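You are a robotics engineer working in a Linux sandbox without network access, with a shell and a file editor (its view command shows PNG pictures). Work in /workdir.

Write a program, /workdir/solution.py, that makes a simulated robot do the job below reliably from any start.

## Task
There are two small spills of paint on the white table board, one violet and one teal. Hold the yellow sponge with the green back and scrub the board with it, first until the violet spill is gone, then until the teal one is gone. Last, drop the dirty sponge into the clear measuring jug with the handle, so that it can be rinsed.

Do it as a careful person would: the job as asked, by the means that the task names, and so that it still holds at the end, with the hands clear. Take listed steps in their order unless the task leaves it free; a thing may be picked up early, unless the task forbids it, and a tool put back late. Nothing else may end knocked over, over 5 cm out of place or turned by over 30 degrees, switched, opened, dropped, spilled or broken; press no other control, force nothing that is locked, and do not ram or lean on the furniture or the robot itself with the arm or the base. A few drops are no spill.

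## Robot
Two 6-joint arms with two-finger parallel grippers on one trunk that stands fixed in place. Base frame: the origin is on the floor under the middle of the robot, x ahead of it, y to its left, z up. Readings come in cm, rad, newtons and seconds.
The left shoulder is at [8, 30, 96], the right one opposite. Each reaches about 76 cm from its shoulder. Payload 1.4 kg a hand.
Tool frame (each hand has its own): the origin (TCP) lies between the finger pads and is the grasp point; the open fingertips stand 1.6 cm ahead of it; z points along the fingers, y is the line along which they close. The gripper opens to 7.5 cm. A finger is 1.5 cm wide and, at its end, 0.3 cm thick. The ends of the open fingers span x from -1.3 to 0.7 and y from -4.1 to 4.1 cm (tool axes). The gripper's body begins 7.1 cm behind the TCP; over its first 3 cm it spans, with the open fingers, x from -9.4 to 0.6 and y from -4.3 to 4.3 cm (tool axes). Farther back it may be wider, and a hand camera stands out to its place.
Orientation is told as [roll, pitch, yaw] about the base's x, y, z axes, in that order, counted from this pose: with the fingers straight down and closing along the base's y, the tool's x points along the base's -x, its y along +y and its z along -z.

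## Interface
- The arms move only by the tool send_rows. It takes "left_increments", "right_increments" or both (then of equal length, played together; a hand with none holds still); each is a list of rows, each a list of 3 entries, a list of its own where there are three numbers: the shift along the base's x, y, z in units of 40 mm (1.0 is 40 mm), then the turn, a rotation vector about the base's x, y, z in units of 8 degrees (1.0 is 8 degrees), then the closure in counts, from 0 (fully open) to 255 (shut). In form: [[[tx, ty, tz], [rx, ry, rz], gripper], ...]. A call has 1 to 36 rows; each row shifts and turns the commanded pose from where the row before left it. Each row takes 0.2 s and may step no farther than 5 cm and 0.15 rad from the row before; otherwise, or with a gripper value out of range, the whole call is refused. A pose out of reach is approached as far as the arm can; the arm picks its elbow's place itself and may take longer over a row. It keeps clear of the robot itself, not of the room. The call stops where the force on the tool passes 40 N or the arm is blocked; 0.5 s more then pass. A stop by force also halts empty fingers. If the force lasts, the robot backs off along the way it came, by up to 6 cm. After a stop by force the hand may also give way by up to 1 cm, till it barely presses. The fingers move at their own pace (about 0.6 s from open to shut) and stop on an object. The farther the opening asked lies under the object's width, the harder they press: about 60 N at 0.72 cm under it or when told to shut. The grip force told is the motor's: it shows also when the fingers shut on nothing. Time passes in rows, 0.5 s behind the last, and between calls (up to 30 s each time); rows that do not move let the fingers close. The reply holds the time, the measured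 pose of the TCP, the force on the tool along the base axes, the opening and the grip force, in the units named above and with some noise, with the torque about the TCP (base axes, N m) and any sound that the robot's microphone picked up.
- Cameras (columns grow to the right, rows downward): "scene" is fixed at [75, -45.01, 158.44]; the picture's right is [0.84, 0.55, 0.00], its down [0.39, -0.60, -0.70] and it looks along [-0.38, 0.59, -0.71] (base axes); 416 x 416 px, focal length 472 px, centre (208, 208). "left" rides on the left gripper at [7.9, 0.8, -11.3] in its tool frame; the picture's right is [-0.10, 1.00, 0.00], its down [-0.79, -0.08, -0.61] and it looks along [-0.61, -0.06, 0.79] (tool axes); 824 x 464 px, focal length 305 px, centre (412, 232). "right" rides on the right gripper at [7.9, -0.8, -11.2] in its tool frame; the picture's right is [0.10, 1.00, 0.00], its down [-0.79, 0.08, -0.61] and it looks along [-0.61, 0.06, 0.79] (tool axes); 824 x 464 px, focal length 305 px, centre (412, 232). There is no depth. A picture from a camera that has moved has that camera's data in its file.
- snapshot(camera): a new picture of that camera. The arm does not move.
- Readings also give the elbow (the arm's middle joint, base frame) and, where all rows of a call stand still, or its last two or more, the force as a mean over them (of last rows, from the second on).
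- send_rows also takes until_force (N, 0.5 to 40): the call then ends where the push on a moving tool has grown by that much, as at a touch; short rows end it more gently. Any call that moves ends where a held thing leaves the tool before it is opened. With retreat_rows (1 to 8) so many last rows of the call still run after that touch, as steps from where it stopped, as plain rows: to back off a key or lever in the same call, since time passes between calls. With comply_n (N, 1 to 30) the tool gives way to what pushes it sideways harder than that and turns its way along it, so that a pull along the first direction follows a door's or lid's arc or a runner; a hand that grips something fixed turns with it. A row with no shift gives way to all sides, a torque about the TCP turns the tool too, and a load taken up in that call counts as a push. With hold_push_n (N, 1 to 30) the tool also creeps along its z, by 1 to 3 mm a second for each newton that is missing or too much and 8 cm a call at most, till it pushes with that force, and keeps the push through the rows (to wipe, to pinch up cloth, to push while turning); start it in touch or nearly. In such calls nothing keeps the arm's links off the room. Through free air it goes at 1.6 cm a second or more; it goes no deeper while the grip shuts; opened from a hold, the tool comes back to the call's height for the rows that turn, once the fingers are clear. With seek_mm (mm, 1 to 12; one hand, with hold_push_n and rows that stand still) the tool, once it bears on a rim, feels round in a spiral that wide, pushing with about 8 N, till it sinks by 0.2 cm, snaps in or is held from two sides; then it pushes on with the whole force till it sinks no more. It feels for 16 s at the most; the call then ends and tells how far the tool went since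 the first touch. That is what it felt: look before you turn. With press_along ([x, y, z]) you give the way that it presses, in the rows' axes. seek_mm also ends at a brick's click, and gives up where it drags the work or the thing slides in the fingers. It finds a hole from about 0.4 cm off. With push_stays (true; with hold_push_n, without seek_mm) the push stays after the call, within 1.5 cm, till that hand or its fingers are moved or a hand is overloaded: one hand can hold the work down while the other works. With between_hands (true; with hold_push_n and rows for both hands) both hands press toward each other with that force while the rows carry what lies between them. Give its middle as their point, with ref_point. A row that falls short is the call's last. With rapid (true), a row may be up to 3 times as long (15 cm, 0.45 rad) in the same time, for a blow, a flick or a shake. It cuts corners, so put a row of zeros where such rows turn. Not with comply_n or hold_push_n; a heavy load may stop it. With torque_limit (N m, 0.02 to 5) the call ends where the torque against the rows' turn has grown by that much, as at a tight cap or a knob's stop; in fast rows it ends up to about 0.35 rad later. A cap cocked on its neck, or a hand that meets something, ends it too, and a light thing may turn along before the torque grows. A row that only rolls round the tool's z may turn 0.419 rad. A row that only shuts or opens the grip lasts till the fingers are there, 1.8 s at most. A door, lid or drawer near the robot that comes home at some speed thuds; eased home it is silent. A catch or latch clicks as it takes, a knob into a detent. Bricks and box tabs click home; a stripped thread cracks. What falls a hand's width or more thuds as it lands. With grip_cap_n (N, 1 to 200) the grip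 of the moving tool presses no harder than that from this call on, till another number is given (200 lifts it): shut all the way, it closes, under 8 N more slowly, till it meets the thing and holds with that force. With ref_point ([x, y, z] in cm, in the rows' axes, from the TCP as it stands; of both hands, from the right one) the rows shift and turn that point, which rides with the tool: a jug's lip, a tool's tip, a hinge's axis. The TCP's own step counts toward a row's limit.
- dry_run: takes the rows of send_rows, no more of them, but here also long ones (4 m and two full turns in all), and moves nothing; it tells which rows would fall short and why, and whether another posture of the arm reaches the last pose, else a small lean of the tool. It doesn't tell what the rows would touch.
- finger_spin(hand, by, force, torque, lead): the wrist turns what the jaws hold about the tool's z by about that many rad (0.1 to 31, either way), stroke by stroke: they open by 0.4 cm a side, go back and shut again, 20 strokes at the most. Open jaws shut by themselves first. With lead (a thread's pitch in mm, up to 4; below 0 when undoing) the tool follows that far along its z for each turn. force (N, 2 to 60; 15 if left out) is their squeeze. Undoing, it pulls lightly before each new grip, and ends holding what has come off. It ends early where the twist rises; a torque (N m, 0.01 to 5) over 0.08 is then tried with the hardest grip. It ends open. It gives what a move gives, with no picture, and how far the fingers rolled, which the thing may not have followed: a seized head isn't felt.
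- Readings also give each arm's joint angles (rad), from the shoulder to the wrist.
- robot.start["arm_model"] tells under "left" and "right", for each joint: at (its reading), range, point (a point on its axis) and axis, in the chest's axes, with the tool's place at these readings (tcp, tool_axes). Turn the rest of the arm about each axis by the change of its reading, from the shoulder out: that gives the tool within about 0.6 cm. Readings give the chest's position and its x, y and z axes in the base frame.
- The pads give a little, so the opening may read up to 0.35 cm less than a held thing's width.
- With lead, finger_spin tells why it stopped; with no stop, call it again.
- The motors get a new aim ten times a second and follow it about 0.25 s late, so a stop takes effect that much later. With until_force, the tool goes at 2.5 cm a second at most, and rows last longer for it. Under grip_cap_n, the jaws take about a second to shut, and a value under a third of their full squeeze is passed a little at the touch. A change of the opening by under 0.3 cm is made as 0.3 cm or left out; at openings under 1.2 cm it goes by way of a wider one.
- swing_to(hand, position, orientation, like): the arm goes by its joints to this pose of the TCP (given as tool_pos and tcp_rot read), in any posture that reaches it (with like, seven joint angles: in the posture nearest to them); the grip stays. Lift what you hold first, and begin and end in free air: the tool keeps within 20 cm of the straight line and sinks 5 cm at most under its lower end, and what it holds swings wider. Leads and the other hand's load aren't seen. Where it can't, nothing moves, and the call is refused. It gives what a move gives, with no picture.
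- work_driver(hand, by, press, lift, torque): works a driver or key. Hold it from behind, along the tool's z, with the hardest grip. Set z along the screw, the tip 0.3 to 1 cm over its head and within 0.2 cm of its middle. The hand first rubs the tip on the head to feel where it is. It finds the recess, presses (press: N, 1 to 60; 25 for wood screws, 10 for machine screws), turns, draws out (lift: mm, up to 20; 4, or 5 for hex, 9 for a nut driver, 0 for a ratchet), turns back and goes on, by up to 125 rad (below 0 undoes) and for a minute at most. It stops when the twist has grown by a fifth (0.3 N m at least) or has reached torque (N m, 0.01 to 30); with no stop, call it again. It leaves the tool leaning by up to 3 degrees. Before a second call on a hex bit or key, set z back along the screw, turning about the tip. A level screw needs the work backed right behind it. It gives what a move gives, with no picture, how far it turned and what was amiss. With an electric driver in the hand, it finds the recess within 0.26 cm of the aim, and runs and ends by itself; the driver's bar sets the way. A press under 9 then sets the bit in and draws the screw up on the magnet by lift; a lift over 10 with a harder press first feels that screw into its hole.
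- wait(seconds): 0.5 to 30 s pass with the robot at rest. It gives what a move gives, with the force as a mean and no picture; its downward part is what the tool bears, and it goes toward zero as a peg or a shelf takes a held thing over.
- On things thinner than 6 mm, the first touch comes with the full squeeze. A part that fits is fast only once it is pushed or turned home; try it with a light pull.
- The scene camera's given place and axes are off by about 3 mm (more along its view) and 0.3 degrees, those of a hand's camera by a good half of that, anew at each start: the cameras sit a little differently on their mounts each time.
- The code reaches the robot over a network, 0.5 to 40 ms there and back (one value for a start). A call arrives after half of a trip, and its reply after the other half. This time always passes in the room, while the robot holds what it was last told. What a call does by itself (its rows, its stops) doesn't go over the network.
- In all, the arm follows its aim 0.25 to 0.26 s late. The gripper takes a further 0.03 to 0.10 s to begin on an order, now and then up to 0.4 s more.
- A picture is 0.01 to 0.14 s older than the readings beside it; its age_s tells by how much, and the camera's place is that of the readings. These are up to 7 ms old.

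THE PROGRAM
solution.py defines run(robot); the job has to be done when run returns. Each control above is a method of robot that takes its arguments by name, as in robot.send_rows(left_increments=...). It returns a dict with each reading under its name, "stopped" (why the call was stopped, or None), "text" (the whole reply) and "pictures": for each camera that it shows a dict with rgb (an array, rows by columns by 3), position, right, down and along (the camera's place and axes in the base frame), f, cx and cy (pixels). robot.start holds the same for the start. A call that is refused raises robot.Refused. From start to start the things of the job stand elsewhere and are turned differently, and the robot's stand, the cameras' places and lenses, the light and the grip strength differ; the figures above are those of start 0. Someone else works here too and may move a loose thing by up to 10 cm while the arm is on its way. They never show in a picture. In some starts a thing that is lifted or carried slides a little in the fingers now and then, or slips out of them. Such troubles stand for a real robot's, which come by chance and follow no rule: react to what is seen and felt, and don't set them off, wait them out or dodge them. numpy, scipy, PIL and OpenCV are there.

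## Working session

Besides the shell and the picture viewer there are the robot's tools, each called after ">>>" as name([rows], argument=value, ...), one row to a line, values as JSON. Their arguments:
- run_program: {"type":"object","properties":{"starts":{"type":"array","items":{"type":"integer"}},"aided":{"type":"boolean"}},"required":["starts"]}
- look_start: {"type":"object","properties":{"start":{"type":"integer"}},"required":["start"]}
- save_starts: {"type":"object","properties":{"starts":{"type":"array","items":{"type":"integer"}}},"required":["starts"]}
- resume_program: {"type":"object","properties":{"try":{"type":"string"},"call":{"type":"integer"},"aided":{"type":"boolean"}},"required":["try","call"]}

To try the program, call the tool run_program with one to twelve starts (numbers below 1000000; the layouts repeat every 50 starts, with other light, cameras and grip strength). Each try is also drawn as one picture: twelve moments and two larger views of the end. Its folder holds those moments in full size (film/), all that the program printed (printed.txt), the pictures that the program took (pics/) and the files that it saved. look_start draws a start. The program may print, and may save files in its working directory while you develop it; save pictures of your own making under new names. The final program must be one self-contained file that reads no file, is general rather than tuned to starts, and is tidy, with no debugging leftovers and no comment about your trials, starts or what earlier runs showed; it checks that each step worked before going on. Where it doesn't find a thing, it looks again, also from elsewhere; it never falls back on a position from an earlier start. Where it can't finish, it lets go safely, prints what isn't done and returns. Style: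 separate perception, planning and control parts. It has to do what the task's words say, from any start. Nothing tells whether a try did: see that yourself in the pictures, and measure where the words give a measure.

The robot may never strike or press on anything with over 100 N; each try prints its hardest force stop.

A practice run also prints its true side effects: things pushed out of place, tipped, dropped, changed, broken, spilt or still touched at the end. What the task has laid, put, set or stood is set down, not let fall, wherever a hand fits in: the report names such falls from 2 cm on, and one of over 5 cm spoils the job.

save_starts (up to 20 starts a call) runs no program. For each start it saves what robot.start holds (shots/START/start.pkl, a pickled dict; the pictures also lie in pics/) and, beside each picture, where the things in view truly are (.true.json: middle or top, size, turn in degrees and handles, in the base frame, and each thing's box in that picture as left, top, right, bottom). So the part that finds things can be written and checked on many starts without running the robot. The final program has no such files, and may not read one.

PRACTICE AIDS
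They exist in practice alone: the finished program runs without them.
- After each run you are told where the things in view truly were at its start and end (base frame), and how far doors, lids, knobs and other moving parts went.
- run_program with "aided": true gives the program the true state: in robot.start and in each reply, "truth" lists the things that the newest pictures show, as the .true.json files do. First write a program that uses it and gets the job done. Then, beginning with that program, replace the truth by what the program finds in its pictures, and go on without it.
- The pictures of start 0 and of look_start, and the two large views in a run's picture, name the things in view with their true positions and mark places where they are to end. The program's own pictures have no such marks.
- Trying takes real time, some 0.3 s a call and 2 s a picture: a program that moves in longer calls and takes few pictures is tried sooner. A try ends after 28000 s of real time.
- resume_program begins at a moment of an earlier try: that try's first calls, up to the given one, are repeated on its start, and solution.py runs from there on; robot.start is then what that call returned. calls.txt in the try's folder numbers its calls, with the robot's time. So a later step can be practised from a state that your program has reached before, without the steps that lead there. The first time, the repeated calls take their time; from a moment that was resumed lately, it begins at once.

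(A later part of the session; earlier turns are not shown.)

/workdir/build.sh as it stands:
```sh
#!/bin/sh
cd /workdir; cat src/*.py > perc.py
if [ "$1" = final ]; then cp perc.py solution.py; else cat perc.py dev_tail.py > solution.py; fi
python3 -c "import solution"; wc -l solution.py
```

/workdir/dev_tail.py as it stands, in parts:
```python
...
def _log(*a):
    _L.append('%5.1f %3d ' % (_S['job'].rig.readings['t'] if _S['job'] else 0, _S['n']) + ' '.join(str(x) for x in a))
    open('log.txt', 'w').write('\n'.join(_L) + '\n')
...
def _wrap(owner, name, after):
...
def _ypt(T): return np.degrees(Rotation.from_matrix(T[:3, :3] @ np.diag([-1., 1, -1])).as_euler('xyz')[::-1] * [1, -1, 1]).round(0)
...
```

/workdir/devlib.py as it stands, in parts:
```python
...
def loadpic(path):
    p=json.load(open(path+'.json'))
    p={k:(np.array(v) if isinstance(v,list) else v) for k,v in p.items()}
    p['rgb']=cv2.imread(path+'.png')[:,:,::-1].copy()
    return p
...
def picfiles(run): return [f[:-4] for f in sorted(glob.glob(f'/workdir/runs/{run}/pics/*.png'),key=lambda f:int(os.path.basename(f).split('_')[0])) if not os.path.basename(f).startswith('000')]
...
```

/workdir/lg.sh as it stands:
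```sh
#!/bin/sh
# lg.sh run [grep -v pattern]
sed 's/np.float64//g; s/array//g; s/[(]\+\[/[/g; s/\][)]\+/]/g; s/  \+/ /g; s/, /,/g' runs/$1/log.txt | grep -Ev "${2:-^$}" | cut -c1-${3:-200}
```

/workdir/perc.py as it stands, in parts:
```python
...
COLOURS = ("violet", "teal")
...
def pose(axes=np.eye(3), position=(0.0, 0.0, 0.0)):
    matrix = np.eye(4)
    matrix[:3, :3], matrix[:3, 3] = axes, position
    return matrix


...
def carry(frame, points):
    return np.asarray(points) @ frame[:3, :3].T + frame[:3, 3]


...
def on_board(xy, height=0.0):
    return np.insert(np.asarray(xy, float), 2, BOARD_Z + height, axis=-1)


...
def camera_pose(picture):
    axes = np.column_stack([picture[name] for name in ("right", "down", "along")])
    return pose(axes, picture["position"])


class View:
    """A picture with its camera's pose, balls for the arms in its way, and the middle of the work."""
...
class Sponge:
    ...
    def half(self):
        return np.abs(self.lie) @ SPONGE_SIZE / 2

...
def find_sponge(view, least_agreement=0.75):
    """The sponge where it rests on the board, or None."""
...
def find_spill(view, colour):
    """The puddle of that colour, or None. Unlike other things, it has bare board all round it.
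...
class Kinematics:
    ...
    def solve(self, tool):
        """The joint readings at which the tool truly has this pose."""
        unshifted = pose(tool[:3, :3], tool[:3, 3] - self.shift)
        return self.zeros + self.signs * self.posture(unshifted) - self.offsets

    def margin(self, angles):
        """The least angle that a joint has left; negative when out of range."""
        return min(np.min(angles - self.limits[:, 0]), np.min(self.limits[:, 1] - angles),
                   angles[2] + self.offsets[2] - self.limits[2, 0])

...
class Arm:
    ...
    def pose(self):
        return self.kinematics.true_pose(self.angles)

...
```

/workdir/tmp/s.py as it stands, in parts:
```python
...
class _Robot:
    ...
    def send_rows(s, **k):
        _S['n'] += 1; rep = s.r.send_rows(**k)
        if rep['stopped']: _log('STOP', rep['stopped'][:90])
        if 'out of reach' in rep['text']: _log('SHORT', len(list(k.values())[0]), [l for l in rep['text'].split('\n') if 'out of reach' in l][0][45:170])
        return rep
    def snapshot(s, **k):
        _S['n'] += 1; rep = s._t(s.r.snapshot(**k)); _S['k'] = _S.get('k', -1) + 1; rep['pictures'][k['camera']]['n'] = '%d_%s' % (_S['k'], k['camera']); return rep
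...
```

View /workdir/runs/033_start40/film.png

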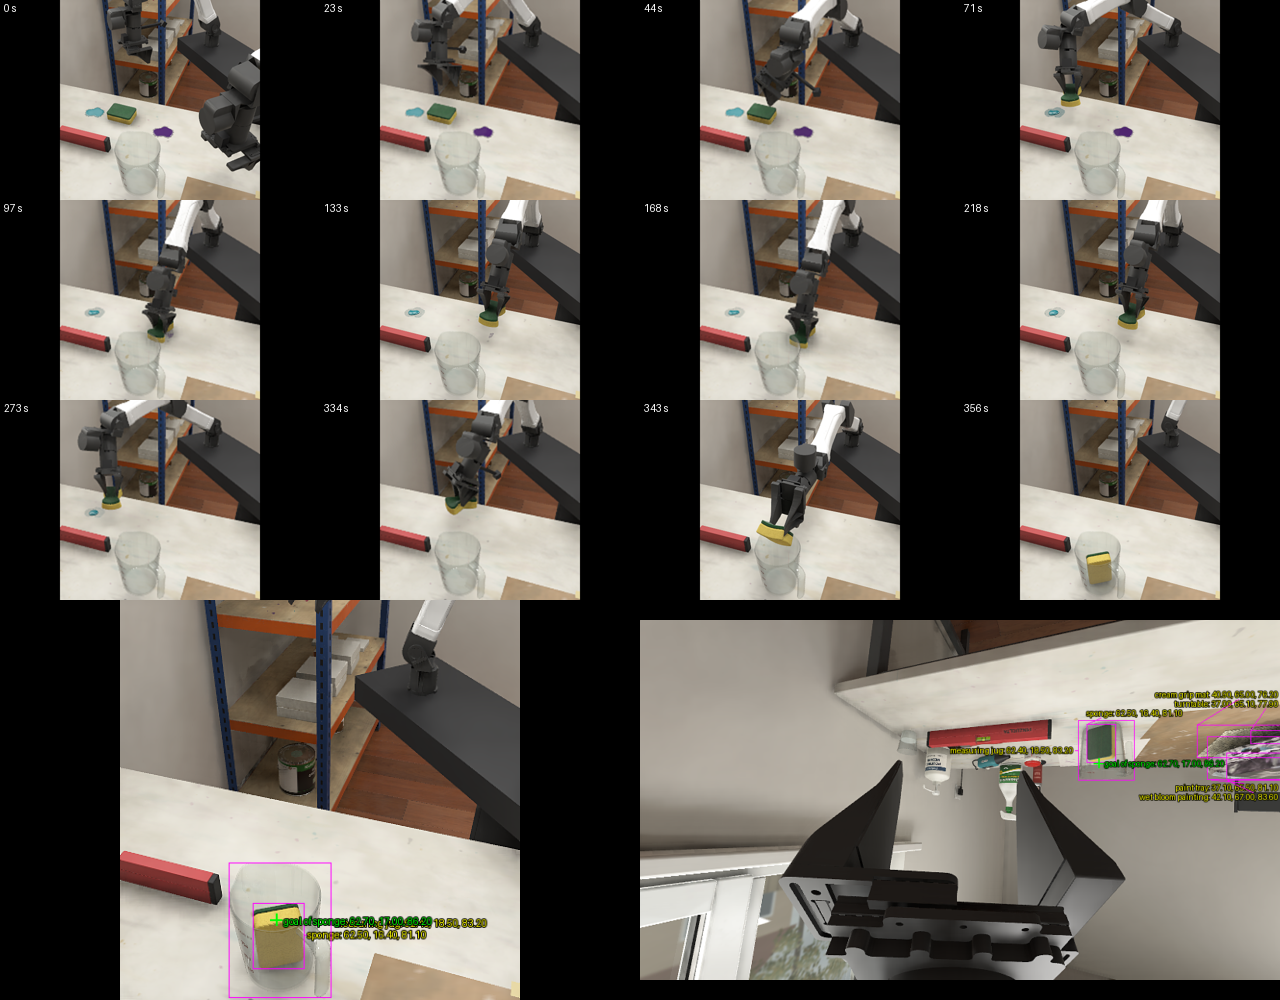

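View /workdir/tmp/m_a.png

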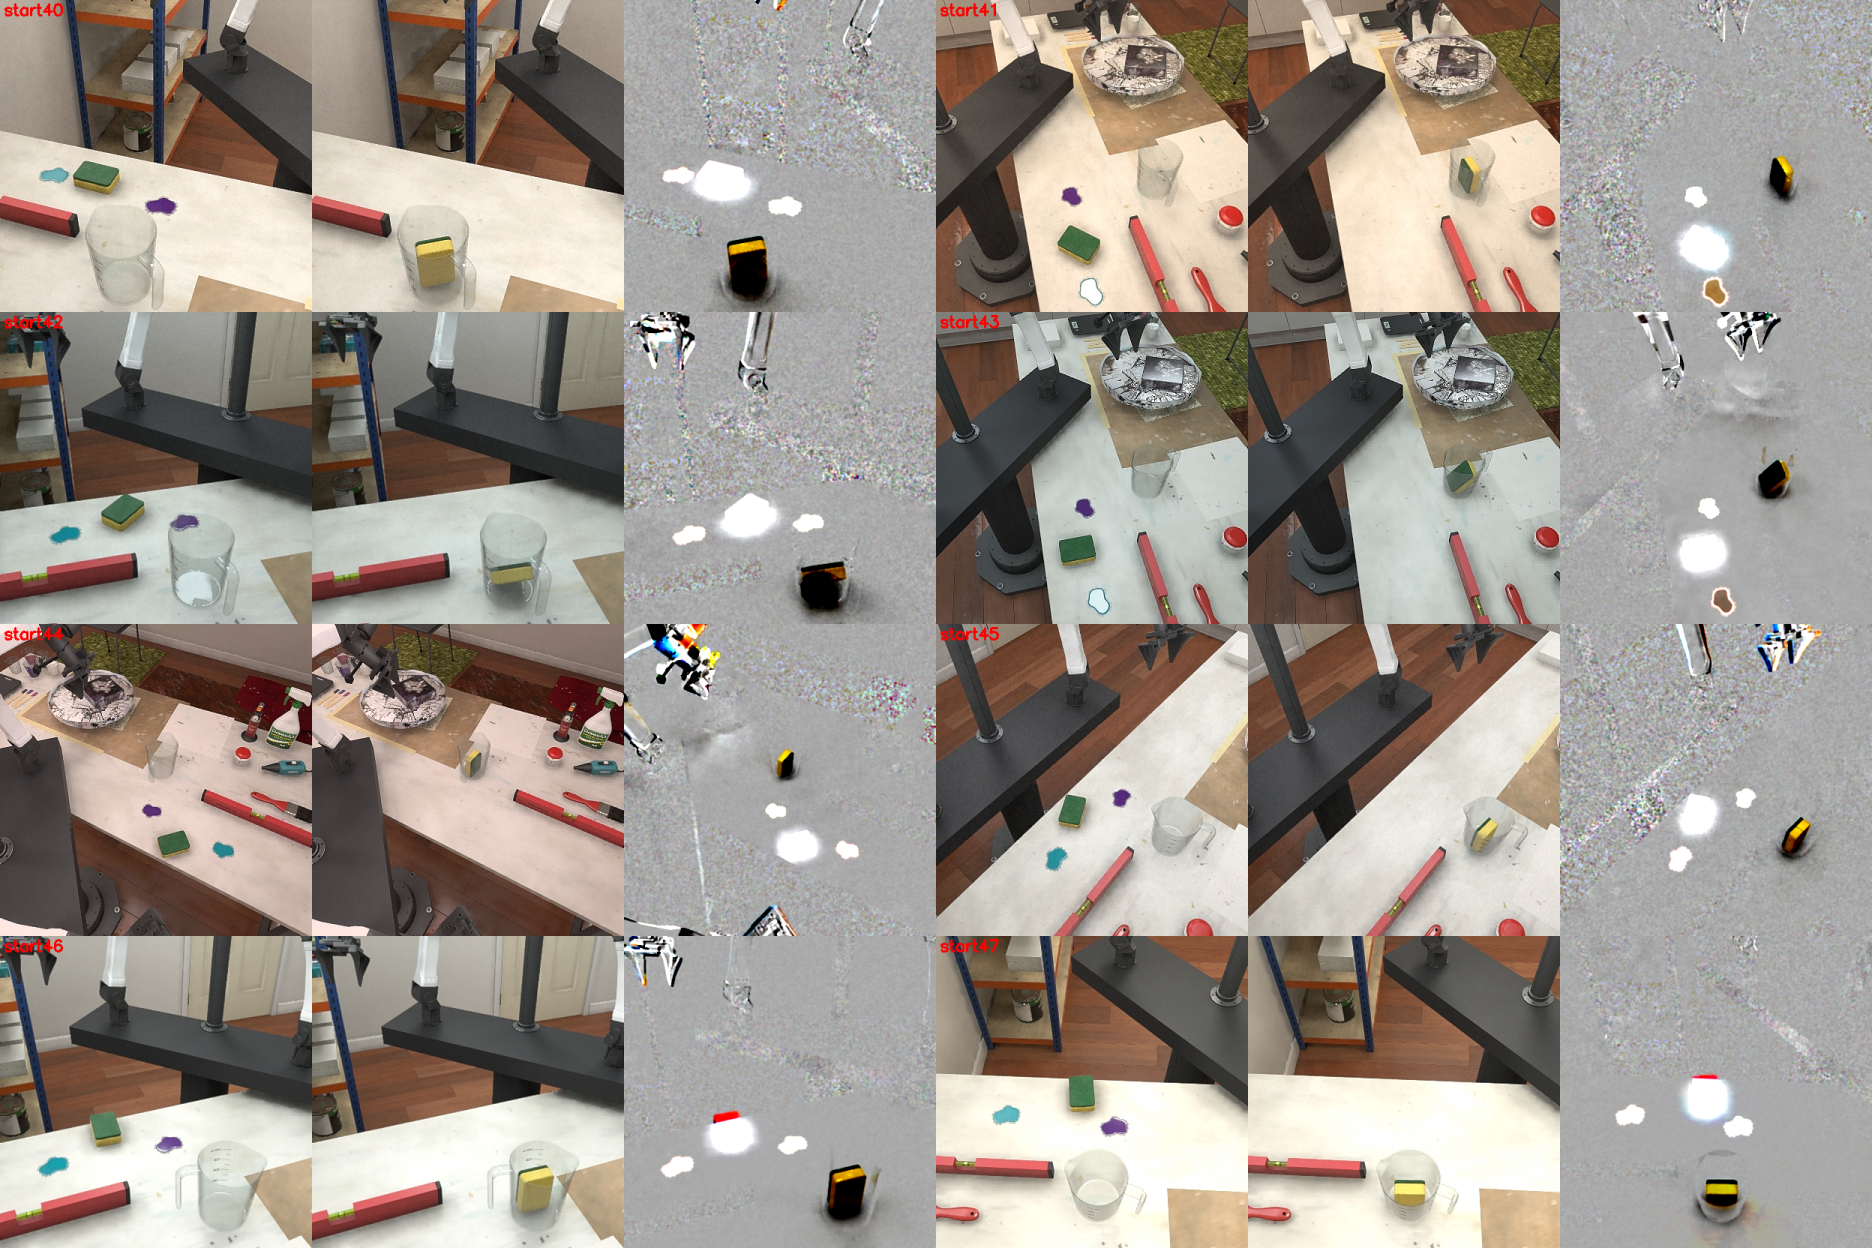

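View /workdir/tmp/m_b.png

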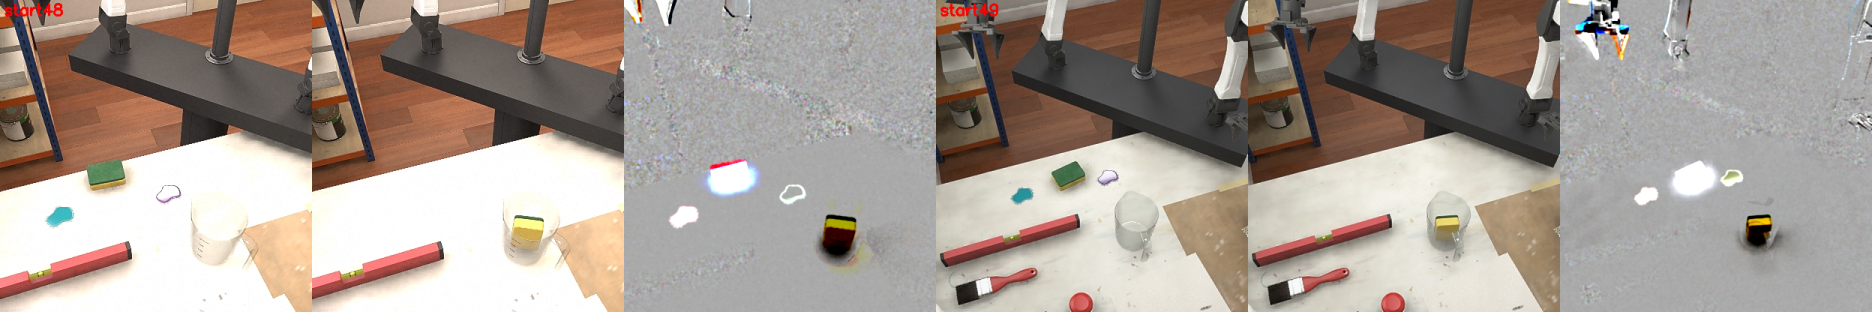

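```bash
cd /workdir && python3 - <<'E'
import cv2,numpy as np
d='runs/033_start40/'
ims=[cv2.imread(d+'pics/%s.png'%n) for n in ('030_scene','069_scene','107_scene','111_scene','147_scene','206_scene')]
ims=[cv2.resize(i[170:350,20:290],None,fx=2,fy=2,interpolation=cv2.INTER_CUBIC) for i in ims]
a=np.vstack([np.hstack(ims[:3]),np.hstack(ims[3:])])
h=[cv2.imread(d+'pics/%s.png'%n) for n in ('048_right','060_right','063_right','068_right')]
h=[cv2.resize(i,(810,456)) for i in h]
cv2.imwrite('tmp/m.png',np.vstack([a,np.hstack(h[:2]),np.hstack(h[2:])]))
E
cat dev_tail.py | head -5; cat devlib.py | head -40
```

```text
# ---------------- DEV ----------------
import pickle as _pk, time as _tm, traceback as _tb
np.set_printoptions(precision=2, suppress=True, linewidth=170)
import json,pickle,numpy as np,cv2
def load(s): return pickle.load(open(f'/workdir/shots/{s}/start.pkl','rb'))
def truth(s):
    th={}
    for c in ['scene','left','right']:
        for t in json.load(open(f'/workdir/shots/{s}/pics/000_{c}.true.json'))['things']:
            th.setdefault(t['name'],t)
    return th
def proj(p,P):
    d=np.asarray(P,float)-p['position']
    z=d@p['along']
    return np.stack([p['cx']+p['f']*(d@p['right'])/z,p['cy']+p['f']*(d@p['down'])/z],-1)
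def back(p,uv,z):
    uv=np.asarray(uv,float)
    r=p['along']+((uv[...,0:1]-p['cx'])*p['right']+(uv[...,1:2]-p['cy'])*p['down'])/p['f']
    return p['position']+r*((z-p['position'][2])/r[...,2:3])
def jug_axis(t):
    a=np.radians(t['yaw']); return np.array(t['centre'][:2])-1.45*np.array([np.cos(a),np.sin(a)]),a
def ortho(p,z=76.0,x0=20,x1=90,y0=-45,y1=45,res=0.2):
    X,Y=np.meshgrid(np.arange(x1,x0,-res),np.arange(y1,y0,-res),indexing='ij')
    uv=proj(p,np.stack([X,Y,np.full_like(X,z)],-1)).astype(np.float32)
    return cv2.remap(p['rgb'],uv[...,0]-.5,uv[...,1]-.5,cv2.INTER_LINEAR),X,Y
def loadpic(path):
    p=json.load(open(path+'.json'))
    p={k:(np.array(v) if isinstance(v,list) else v) for k,v in p.items()}
    p['rgb']=cv2.imread(path+'.png')[:,:,::-1].copy()
    return p
import glob,os
def picfiles(run): return [f[:-4] for f in sorted(glob.glob(f'/workdir/runs/{run}/pics/*.png'),key=lambda f:int(os.path.basename(f).split('_')[0])) if not os.path.basename(f).startswith('000')]
def pic(run,n): return loadpic(picfiles(run)[int(str(n).split('_')[0])])
def stand(s):
    """2x2 rotation and shift taking table coordinates (those of start 20) to the base frame of start s"""
    ref={'spirit level':(53.5,-21.0,-90),'paper towel':(87.7,15.4,None),'paint tray':(77.5,65.0,None),'dial':(78,-8,None)}
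    th=truth(s); a=0.0 if s%50 in (20,25,27) else np.pi/4
    if 'spirit level' in th: a=np.radians(th['spirit level']['yaw']+90)
    R=np.array([[np.cos(a),-np.sin(a)],[np.sin(a),np.cos(a)]])
    for n,v in ref.items():
        if n in th: return R,np.array(th[n]['centre'][:2])-R@np.array(v[:2])
def spills(s):
    R,t=stand(s); return [R@np.array(v)+t for v in ((40.0,12.8),(38.0,-15.2))]
```

View /workdir/tmp/m.png

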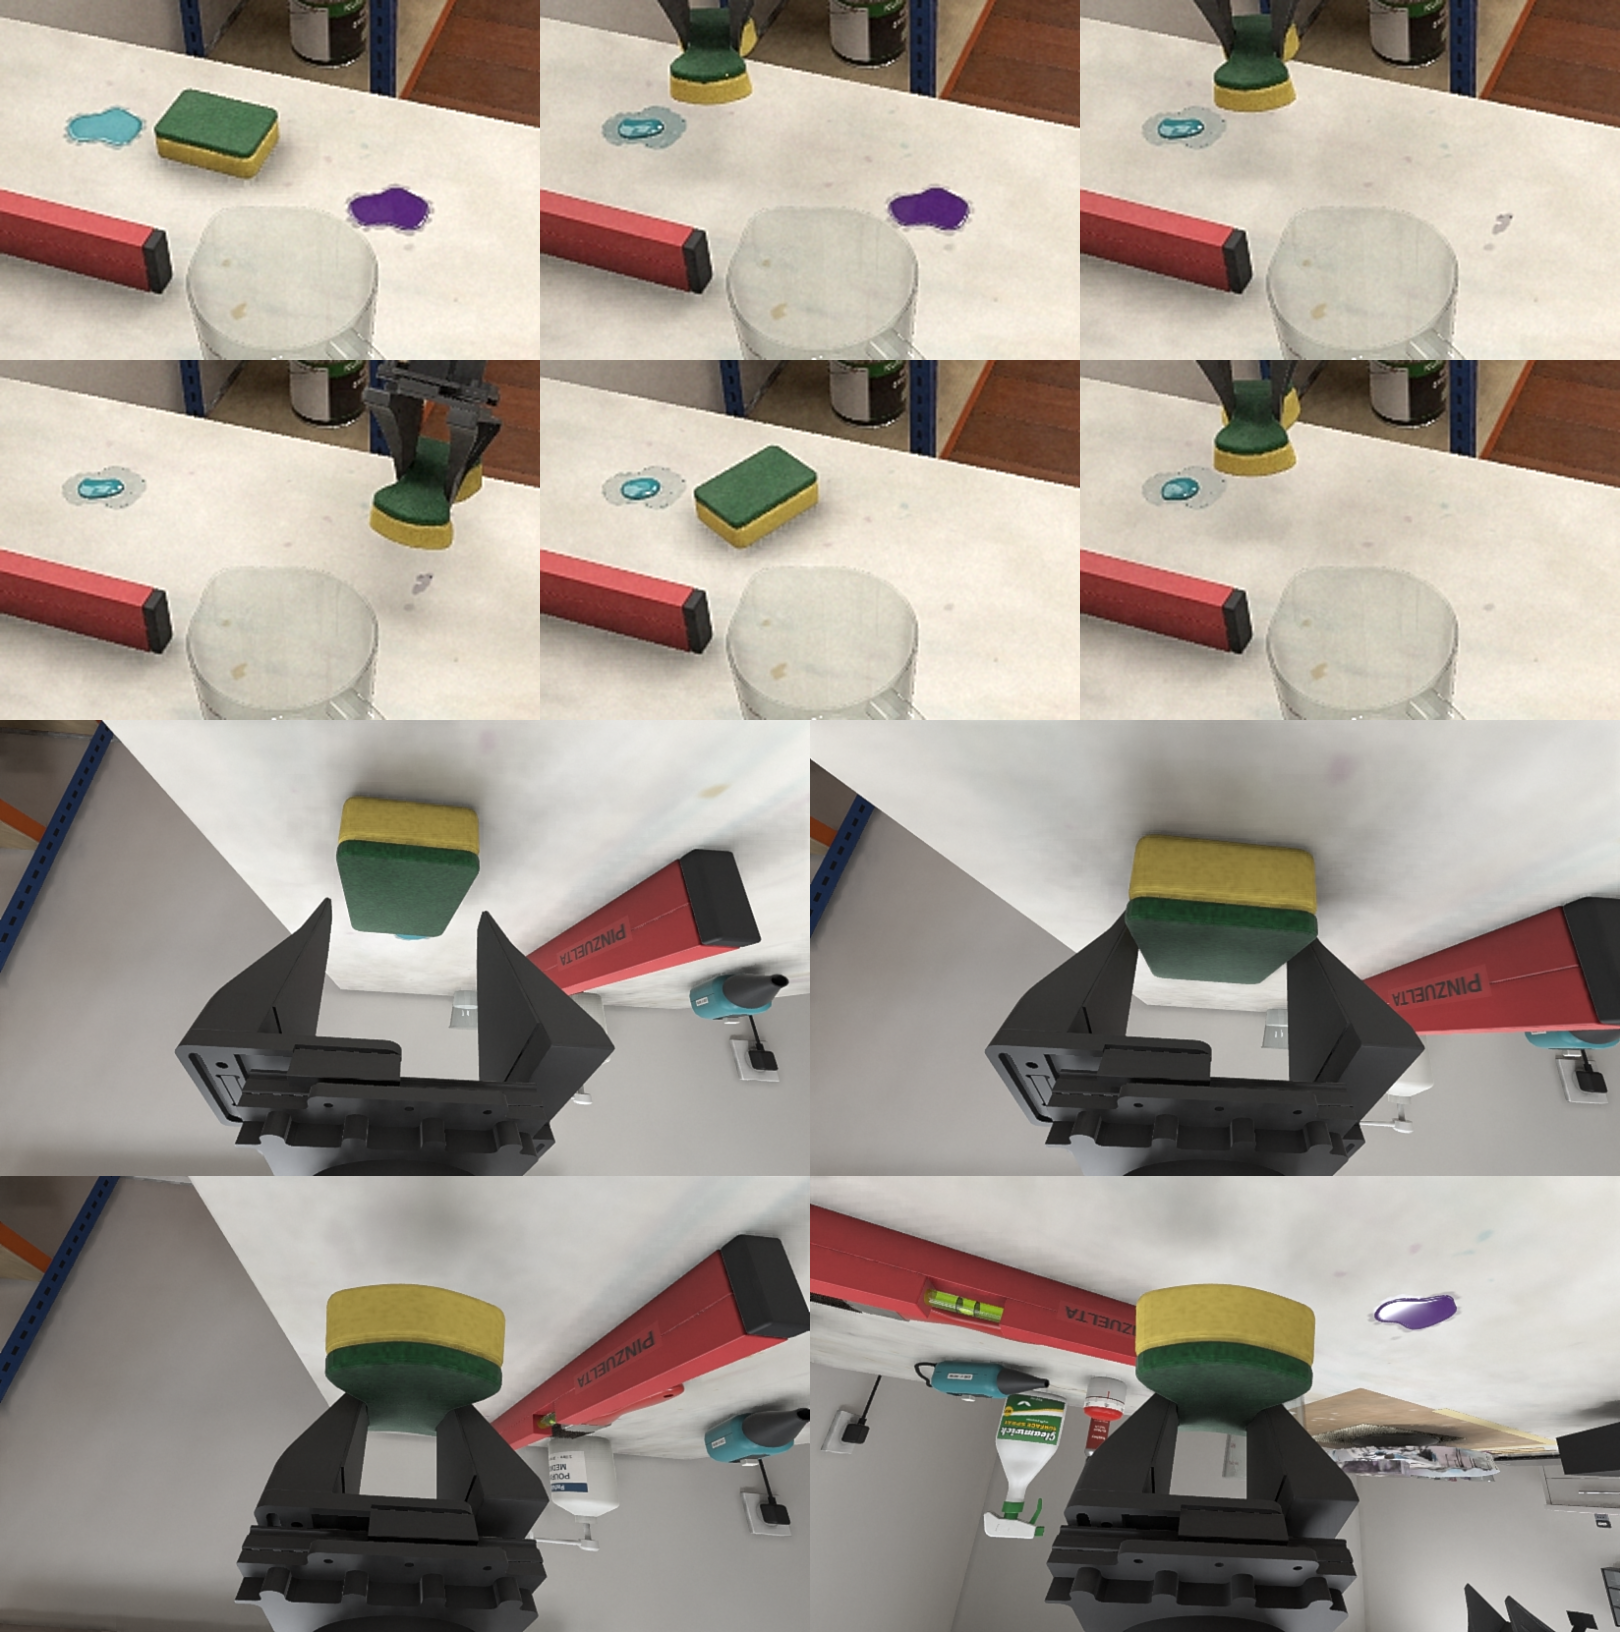

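```bash
cd /workdir && cat > t_gap.py <<'E'
import glob,sys
from perc import *
from devlib import loadpic,picfiles
seen={}
for run in sorted(glob.glob('runs/0[23]*_start*'),reverse=True):
    n=int(run.split('start')[1])%50; r=run[5:]
    if n in seen or r[:3] in('029','030','021','022','023','024','025','026','027'): continue
    sc=[p for p in picfiles(r) if p.endswith('scene')]
    if len(sc)<4: continue
    p=loadpic(sc[1]); fr=camera_pose(p); al,eye=fr[:3,2:].T
    site=(eye+al*(96-eye[2])/al[2])[:2]
    v=View(p,fr,np.array([[0,0,-500,1.]]),site); s=find_sponge(v); out=[]
    if s is None: continue
    for c in COLOURS:
        sp=find_spill(v,c)
        if sp is None: out.append(None); continue
        loc=carry(np.linalg.inv(s.frame),on_board(sp.centre))[:2]
        out.append(round(float(np.linalg.norm(np.maximum(np.abs(loc)-s.half[:2],0))-sp.radius),1))
        out.append(round(float(sp.radius),1))
    seen[n]=(r,out)
for n in sorted(seen,key=lambda n:(seen[n][1][-2] if seen[n][1][-1] else 99)): print(n,seen[n])
E
python3 t_gap.py | head -24
cat >> dev_tail.py <<'E'
_wrap(Arm, 'trace', lambda r, a, w, p: len(w) > 12 and _log('lap', a.pose[:3, 3], _ypt(a.pose), 'F', a.rig.readings[a.side + '_force'], 'q', a.angles, 'margin %.2f' % min(a.kinematics.margin(a.kinematics.solve(t)) for t in w)))
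E
./build.sh
```

```text
38 ('032_start38', [11.9, 3.6, 2.6, 3.7])
13 ('031_start913', [8.3, 3.7, 2.6, 3.8])
40 ('033_start40', [9.2, 3.7, 2.7, 3.8])
41 ('033_start41', [7.6, 3.7, 2.8, 3.7])
27 ('031_start927', [10.3, 3.7, 3.1, 3.8])
21 ('020_start21', [10.0, 3.7, 3.2, 3.9])
6 ('028_start606', [8.1, 3.7, 3.4, 3.7])
29 ('020_start29', [8.2, 3.6, 4.0, 3.7])
28 ('020_start28', [11.5, 3.7, 4.5, 3.7])
22 ('031_start922', [5.9, 3.7, 4.6, 3.8])
16 ('031_start916', [7.4, 3.7, 4.7, 3.7])
0 ('028_start600', [11.4, 3.7, 4.7, 3.7])
42 ('033_start42', [6.8, 3.6, 5.2, 3.7])
24 ('028_start624', [5.7, 3.7, 5.8, 3.8])
33 ('032_start33', [8.5, 3.7, 6.0, 3.8])
39 ('032_start39', [8.1, 3.6, 6.1, 3.7])
25 ('031_start925', [10.3, 3.7, 6.2, 3.8])
20 ('031_start920', [9.0, 3.6, 6.4, 3.8])
4 ('031_start904', [4.9, 3.7, 6.4, 3.8])
26 ('020_start26', [5.5, 3.6, 6.5, 3.7])
30 ('020_start30', [7.5, 3.7, 6.6, 3.8])
45 ('033_start45', [7.7, 3.8, 6.7, 3.8])
31 ('028_start631', [5.1, 3.7, 6.7, 3.7])
48 ('033_start48', [8.8, 3.6, 6.8, 3.7])
1716 solution.py
```

>>> run_program(starts=[40,90])

```text
start 40: the program ran to its end; ended at 210 s after 136 calls; force stops 0; side effects: none; picture: runs/034_start40/film.png
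truly, at the start (base frame, cm): sponge middle [57.4, -11.9, 77.6]; measuring jug middle [62.4, 18.5, 83.2], turned 104.0 degrees; paint tray middle [37.1, 65.5, 81.1], turned to 0.0 degrees (shut 0.0, open 360.0); cream grip mat middle [40.9, 65.0, 76.2], turned -35.0 degrees; wet bloom painting middle [42.1, 67.0, 83.6], turned -70.0 degrees; paper towel middle [79.4, 37.6, 76.0], its own corners [[59.7, 36.0, 76.1], [80.9, 17.9, 76.0], [99.0, 39.1, 76.0], [77.8, 57.2, 76.1]], 100% lying open
truly, at the end (base frame, cm): sponge middle [63.2, 17.7, 81.3]; measuring jug middle [62.4, 18.5, 83.2], turned 104.0 degrees; paint tray middle [37.1, 65.5, 81.1], turned to 0.0 degrees (shut 0.0, open 360.0); wet bloom painting middle [42.1, 67.0, 83.6], turned -70.0 degrees; turntable middle [37.0, 65.1, 77.9], turned -45.0 degrees; cream grip mat middle [40.9, 65.0, 76.2], turned -35.0 degrees
truly, parts that move: paint tray turns from 0 (shut) to 360 (open) degrees: 0 at the start, 0 to 0 on the way, 0 at the end; dial turns from 0 (shut) to 355 (open) degrees: 0 at the start, 0 to 0 on the way, 0 at the end; medium pump slides from 0 (shut) to 13 (open) mm: -0 at the start, -0 to -0 on the way, -0 at the end; gas knob of the torch turns from 0 (shut) to 90 (open) degrees: 0 at the start, 0 to 0 on the way, 0 at the end; spray cleaner trigger turns from 0 (shut) to 20 (open) degrees: -0 at the start, -0 to -0 on the way, -0 at the end
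Both spills are gone and the sponge is in the jug.

start 90: the program ran to its end; ended at 209 s after 132 calls; force stops 0; side effects: none; picture: runs/034_start90/film.png
truly, at the start (base frame, cm): sponge middle [57.4, -11.9, 77.6]; measuring jug middle [62.4, 18.5, 83.2], turned 104.0 degrees; paint tray middle [37.1, 65.5, 81.1], turned to 0.0 degrees (shut 0.0, open 360.0); cream grip mat middle [40.9, 65.0, 76.2], turned -35.0 degrees; paper towel middle [79.4, 37.6, 76.0], its own corners [[59.7, 36.0, 76.1], [80.9, 17.9, 76.0], [99.0, 39.1, 76.0], [77.8, 57.2, 76.1]], 100% lying open
truly, at the end (base frame, cm): sponge middle [61.7, 17.9, 81.1]; measuring jug middle [62.4, 18.5, 83.2], turned 104.0 degrees; paint tray middle [37.1, 65.5, 81.1], turned to 0.0 degrees (shut 0.0, open 360.0); wet bloom painting middle [42.1, 67.0, 83.6], turned -70.0 degrees; turntable middle [37.0, 65.1, 77.9], turned -45.0 degrees; cream grip mat middle [40.9, 65.0, 76.2], turned -35.0 degrees
truly, parts that move: paint tray turns from 0 (shut) to 360 (open) degrees: 0 at the start, 0 to 0 on the way, 0 at the end; dial turns from 0 (shut) to 355 (open) degrees: 0 at the start, 0 to 0 on the way, 0 at the end; medium pump slides from 0 (shut) to 13 (open) mm: -0 at the start, -0 to -0 on the way, -0 at the end; gas knob of the torch turns from 0 (shut) to 90 (open) degrees: 0 at the start, 0 to 0 on the way, 0 at the end; spray cleaner trigger turns from 0 (shut) to 20 (open) degrees: -0 at the start, -0 to -0 on the way, -0 at the end
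Both spills are gone and the sponge is in the jug.
```

```bash
cd /workdir && ./lg.sh 034_start40 'jug|park|calib|track' 190; ./lg.sh 034_start90 'jug|park|calib|track' 190 | grep -E 'choose|closed|down|lap|spiral' | head -16;  python3 - <<'E'
import cv2,numpy as np
from devlib import *
rows=[]
for run in ('034_start40','034_start90','032_start38','031_start913','033_start41','031_start927'):
    f=picfiles(run); sc=[p for p in f if p.endswith('scene')]
    ims=[cv2.imread(p+'.png') for p in (sc[1],sc[5])]
    rows.append(np.hstack(ims))
cv2.imwrite('tmp/m.png',np.vstack([np.hstack(rows[i:i+2]) for i in (0,2,4)]))
E
```

```text
 11.2 8 survey rinsing False sponge [ 56.8 ,-12.85,77.6 ],[0.,0.,1.] true [nan nan nan] {'violet': [46.66,1.5 ],True),'teal': [ 65.29,-20.06],True)}
 38.0 26 survey rinsing False sponge [ 56.8 ,-12.85,77.6 ],[0.,0.,1.] true [nan nan nan] {'violet': [46.66,1.5 ],True),'teal': [ 65.29,-20.06],True)}
 38.0 26 choose right 3.6 [ 56.8 -12.85 78.4 ] [-47. 36. -0.] shift None clutter 6.7
 59.3 46 closed in err in tool [-0.17 0.1 -0.1 ] seen-plan [-0.01 -0.01 0.11] seen-true [nan nan nan]
 62.8 49 hold 3.36 9.8 held [0.3 0. 1.15] seen [0.38 0.27 1.27] pitch 34 ag 0.91 21_right est-true [nan nan nan] tcp [ 56.48 -13.03 85.27] [-46. 34. -2.]
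 67.9 51 hold 3.36 9.9 held [0.3 0. 1.15] seen [0.6 0.28 1.46] pitch 39 ag 0.90 22_right est-true [nan nan nan] tcp [ 59.71 -13.98 88.09] [67. 35. 1.]
 71.3 55 hold 3.36 9.2 held [0.3 0. 1.15] seen [0.71 0.3 1.54] pitch 42 ag 0.90 25_right est-true [nan nan nan] tcp [46.2 1.01 85.97] [38. 36. 0.]
 81.4 68 down [ 0.55 0.59 -0.61] F [-1.0,-0.9,7.1] [38. 36. 0.]
 81.4 68 spiral [4.5 4.5 4.5 4.5 4.5 4.5 4.5 4.5 4.5 4.5 4.5 4.5] 0.0
 85.8 69 lap [48.58 1.99 77.99] [38. 37. 1.] F [-6.0,-3.7,5.6] q [ 0.64 0.87 1.5 0.14 1.54 -0.02] margin 1.04
 90.1 70 lap [49.01 1.94 78.03] [38. 37. 1.] F [-7.2,-4.5,5.7] q [ 0.64 0.88 1.48 0.14 1.54 -0.02] margin 1.01
 94.4 71 lap [49.89 1.96 78.04] [38. 38. 1.] F [-6.4,-4.5,6.0] q [ 0.63 0.9 1.44 0.16 1.54 -0.03] margin 0.99
 98.7 72 lap [50.46 1.59 78.02] [38. 37. 0.] F [-6.4,-5.4,5.8] q [ 0.62 0.92 1.41 0.19 1.54 -0.04] margin 0.94
103.1 73 lap [51.22 1.31 78.03] [38. 37. -0.] F [-5.8,-4.9,5.3] q [ 0.61 0.93 1.38 0.2 1.54 -0.05] margin 0.89
107.4 74 lap [51.46 1.31 78.1 ] [38. 37. -0.] F [-6.0,-5.9,4.8] q [ 0.61 0.94 1.36 0.21 1.54 -0.05] margin 0.85
111.7 75 lap [51.36 1.37 77.98] [38. 37. -0.] F [-7.3,-4.9,5.5] q [ 0.61 0.94 1.37 0.2 1.54 -0.05] margin 0.85
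116.0 76 lap [50.49 1.41 78.01] [38. 37. -0.] F [-6.6,-5.4,5.2] q [ 0.62 0.91 1.42 0.18 1.55 -0.04] margin 0.85
120.4 77 lap [46.89 1.95 78.14] [38. 38. 1.] F [-1.2,-1.7,6.0] q [ 0.67 0.82 1.6 0.08 1.56 -0. ] margin 0.93
128.3 83 hold 3.36 9.8 held [0.3 0. 1.15] seen [0.38 0.26 1.26] pitch 35 ag 0.91 28_right est-true [nan nan nan] tcp [ 59.81 -13.96 87.94] [67. 36. -1.]
128.3 85 remains violet [] insight 1.00 ['22_right','23_scene','28_right','29_scene']
133.3 88 hold 3.36 10.1 held [0.3 0. 1.15] seen [0.38 0.29 1.25] pitch 35 ag 0.90 31_right est-true [nan nan nan] tcp [51.76 -5.01 87.73] [ 3. 35. -0.]
136.2 92 hold 3.36 9.7 held [0.3 0. 1.15] seen [0.37 0.23 1.27] pitch 35 ag 0.90 34_right est-true [nan nan nan] tcp [ 64.95 -19.8 85.85] [ 9. 36. -0.]
144.7 103 down [ 0.51 -0.02 -0.53] F [-3.7,-0.2,4.5] [10. 36. 0.]
144.7 103 spiral [2.25 2.25 3.75 4.5 4.5 4.5 4.5 4.5 4.5 4.5 4.5 3. ] 1.1
149.0 104 lap [ 67.62 -20.42 78.06] [10. 37. 0.] F [-10.0,-1.5,4.4] q [ 0.17 1.31 0.62 0.58 1.56 -0.01] margin 0.15
153.3 105 lap [ 67.82 -20.7 78.07] [10. 37. -0.] F [-6.5,-1.6,3.2] q [ 0.17 1.33 0.59 0.59 1.57 -0.01] margin 0.13
157.7 106 lap [ 67.99 -21.07 77.96] [10. 37. -1.] F [2.5,-0.4,4.2] q [ 0.16 1.33 0.59 0.59 1.57 -0.02] margin 0.09
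162.0 107 lap [ 68.28 -21.72 77.98] [10. 38. -2.] F [4.8,-1.8,4.0] q [ 0.15 1.34 0.57 0.59 1.59 -0.02] margin 0.09
166.3 108 lap [ 68.43 -21.67 78.11] [10. 38. -2.] F [11.5,0.2,3.0] q [ 0.15 1.34 0.57 0.58 1.58 -0.02] margin 0.06
170.8 109 lap [ 68.51 -21.99 78.04] [10. 38. -2.] F [-3.4,-4.2,4.5] q [ 0.15 1.34 0.57 0.58 1.59 -0.02] margin 0.06
175.1 110 lap [ 68.55 -21.99 77.97] [10. 38. -2.] F [5.6,-2.4,3.6] q [ 0.15 1.35 0.56 0.58 1.59 -0.02] margin 0.06
179.4 111 lap [ 68.39 -21.51 78.16] [10. 38. -1.] F [2.0,-0.7,4.7] q [ 0.16 1.34 0.56 0.59 1.58 -0.02] margin 0.06
183.7 112 lap [ 66.15 -20.51 77.99] [10. 38. 0.] F [5.1,0.2,4.3] q [ 0.17 1.18 0.91 0.41 1.57 -0.01] margin 0.09
189.2 116 hold 3.36 10.0 held [0.3 0. 1.15] seen [0.36 0.28 1.27] pitch 35 ag 0.90 37_right est-true [nan nan nan] tcp [51.6 -5.04 87.64] [ 4. 35. -1.]
189.2 118 remains teal [] insight 1.00 ['31_right','32_scene','37_right','38_scene']
193.6 120 hold 3.36 9.9 held [0.3 0. 1.15] seen [0.67 0.32 1.45] pitch 41 ag 0.90 40_right est-true [nan nan nan] tcp [ 59.05 13.33 105.42] [-60. 89. 99.]
197.4 125 hold 3.36 9.5 held [0.3 0. 1.15] seen [0.67 0.34 1.46] pitch 41 ag 0.90 43_right est-true [nan nan nan] tcp [62.25 16.51 98.95] [-147. 89. -173.]
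201.6 131 release right [62.07 16.66 94.72] [ 55. 90. -15.]
209.8 136 survey rinsing True sponge None true [nan nan nan] {'violet': [46.66,1.5 ],True),'teal': [ 65.29,-20.06],True)}
 42.0 27 choose right 2.8 [ 57.26 -11.23 78.4 ] [-47. 36. -0.] shift None clutter 6.2
 58.1 44 closed in err in tool [-0.1 -0.01 0.07] seen-plan [ 0.19 -0.04 0.31] seen-true [nan nan nan]
 81.2 66 down [0.48 0.35 0.17] F [0.3,1.1,4.4] [39. 36. -0.]
 81.2 66 spiral [4.5 4.5 4.5 4.5 4.5 4.5 4.5 4.5 4.5 4.5 4.5 4.5] 0.0
 85.5 67 lap [49.1 2.98 78.99] [38. 37. 1.] F [-8.7,-6.1,4.6] q [ 0.64 0.88 1.44 0.2 1.54 -0.03] margin 0.98
 89.8 68 lap [49.26 2.94 78.99] [38. 37. 1.] F [-6.5,-3.9,5.0] q [ 0.63 0.89 1.43 0.2 1.54 -0.03] margin 0.95
 94.1 69 lap [50.06 2.93 78.94] [39. 37. 1.] F [-4.7,-5.0,5.7] q [ 0.62 0.91 1.39 0.22 1.54 -0.04] margin 0.93
 98.5 70 lap [50.99 2.69 79.01] [39. 37. 0.] F [-5.8,-4.9,5.5] q [ 0.61 0.93 1.35 0.24 1.54 -0.05] margin 0.89
102.8 71 lap [51.77 2.54 78.98] [39. 37. -0.] F [-6.5,-6.0,5.6] q [ 0.6 0.94 1.31 0.26 1.54 -0.06] margin 0.84
107.1 72 lap [51.8 2.35 79.08] [39. 37. -0.] F [-6.0,-5.4,5.0] q [ 0.6 0.94 1.32 0.26 1.54 -0.06] margin 0.80
111.5 73 lap [51.77 2.51 79. ] [38. 37. 0.] F [-5.7,-5.4,4.8] q [ 0.6 0.94 1.31 0.26 1.54 -0.06] margin 0.80
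115.8 74 lap [50.85 2.49 79.02] [39. 37. -0.] F [-5.8,-4.7,5.3] q [ 0.61 0.92 1.36 0.23 1.54 -0.05] margin 0.80
120.1 75 lap [47.25 3.08 79.01] [39. 38. 1.] F [-0.7,-1.5,5.4] q [ 0.67 0.84 1.52 0.15 1.56 -0.01] margin 0.88
142.7 99 down [ 0.55 -0.02 0.21] F [-5.6,-0.1,4.9] [11. 36. 0.]
142.7 99 spiral [3.75 3.75 4.5 4.5 4.5 4.5 4.5 4.5 4.5 4.5 4.5 4.5 ] 0.1
147.1 100 lap [ 67.75 -18.71 78.92] [11. 37. 0.] F [-3.9,-0.7,3.6] q [ 0.16 1.23 0.74 0.54 1.55 -0.03] margin 0.25
```

View /workdir/tmp/m.png

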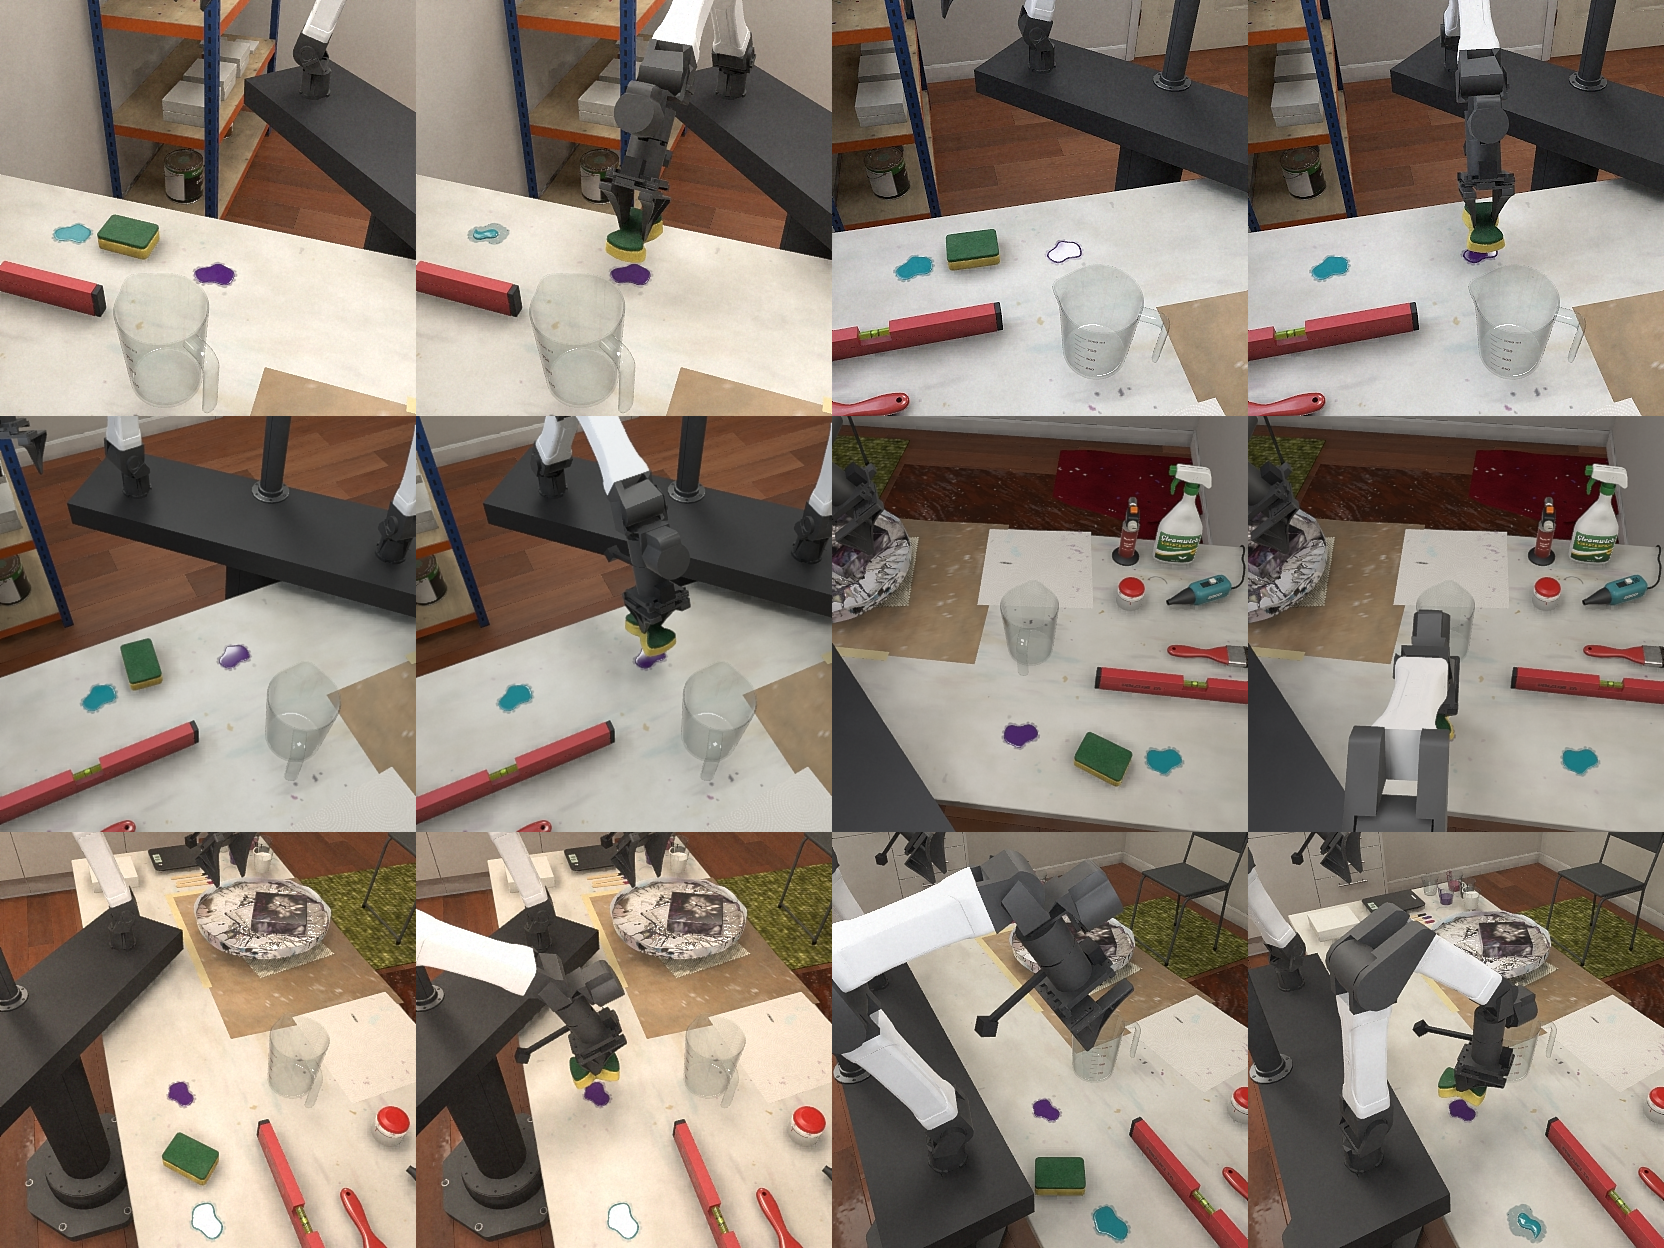

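```bash
cd /workdir && sed -n 28,52p runs/034_start40/calls.txt | tr '\n' ';'; cat > solution.py <<'E'
import numpy as np
def run(robot):
    def shot(tag):
        r=robot.snapshot(camera='scene'); robot.snapshot(camera='left'); print(tag, r['t'], r['right_tool_pos'], r['right_opening'], r['right_force'])
    shot('open')
    robot.wait(seconds=2); shot('waited')
    S=[[0,0,0],[0,0,0]]
    robot.send_rows(right_increments=[S+[146]]*4); shot('pinched')
    robot.wait(seconds=2); shot('waited')
    robot.send_rows(right_increments=[[[0,0,0.33],[0,0,0],143]]*6+[S+[143]]); shot('risen')
    robot.wait(seconds=4); shot('waited')
E
```

```text
28 46.0 s snapshot;29 46.0 s snapshot;30 47.3 s send_rows;31 47.3 s snapshot;32 48.9 s send_rows;33 49.8 s send_rows;34 49.8 s snapshot;35 51.1 s send_rows;36 51.1 s snapshot;37 52.5 s send_rows;38 53.5 s send_rows;39 54.4 s send_rows;40 55.3 s send_rows;41 55.3 s snapshot;42 56.6 s send_rows;43 57.5 s send_rows;44 58.4 s send_rows;45 59.3 s send_rows;46 59.3 s snapshot;47 60.9 s send_rows;48 62.8 s send_rows;49 62.8 s snapshot;50 67.9 s send_rows;51 67.9 s snapshot;52 68.0 s snapshot;
```

>>> resume_program(try="034_start40", call=46)

```text
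start 40: the program crashed; ended at 59 s after 2 calls; force stops 0; side effects: none; picture: runs/035_start40/film.png
truly, at the start (base frame, cm): sponge middle [57.4, -11.9, 77.6]; measuring jug middle [62.4, 18.5, 83.2], turned 104.0 degrees; paint tray middle [37.1, 65.5, 81.1], turned to 0.0 degrees (shut 0.0, open 360.0); cream grip mat middle [40.9, 65.0, 76.2], turned -35.0 degrees; wet bloom painting middle [42.1, 67.0, 83.6], turned -70.0 degrees; paper towel middle [79.4, 37.6, 76.0], its own corners [[59.7, 36.0, 76.1], [80.9, 17.9, 76.0], [99.0, 39.1, 76.0], [77.8, 57.2, 76.1]], 100% lying open
truly, at the end (base frame, cm): sponge middle [57.4, -11.9, 77.6]; measuring jug middle [62.4, 18.5, 83.2], turned 104.0 degrees; spirit level middle [81.0, -12.4, 78.6], turned -45.0 degrees; paint tray middle [37.1, 65.5, 81.1], turned to 0.0 degrees (shut 0.0, open 360.0); flat brush middle [93.3, -9.9, 76.8], turned -45.0 degrees; timer middle [89.1, 14.1, 77.7], turned -45.0 degrees; dial middle [89.1, 14.1, 80.8], turned to 0.0 degrees (shut 0.0, open 355.0)
truly, parts that move: paint tray turns from 0 (shut) to 360 (open) degrees: 0 at the start, 0 to 0 on the way, 0 at the end; dial turns from 0 (shut) to 355 (open) degrees: 0 at the start, 0 to 0 on the way, 0 at the end
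Traceback (most recent call last):
  File "solution.py", line 5, in run
    shot('open')
    ~~~~^^^^^^^^
  File "solution.py", line 4, in shot
    r=robot.snapshot(camera='scene'); robot.snapshot(camera='left'); print(tag, r['t'], r['right_tool_pos'], r['right_opening'], r['right_force'])
                                                                                ~^^^^^
KeyError: 't'
```

```bash
cd /workdir && cat > solution.py <<'E'
import numpy as np
def run(robot):
    def shot(tag,r):
        robot.snapshot(camera='scene'); print(tag, r['t'], r['right_tool_pos'], r['right_opening'], r['right_force'])
    robot.snapshot(camera='scene')
    shot('waited',robot.wait(seconds=2))
    S=[[0,0,0],[0,0,0]]
    shot('pinched',robot.send_rows(right_increments=[S+[146]]*4))
    shot('waited',robot.wait(seconds=2))
    shot('risen',robot.send_rows(right_increments=[[[0,0,0.33],[0,0,0],143]]*6+[S+[143]]))
    shot('waited',robot.wait(seconds=4))
E
```

```text
(no output)
```

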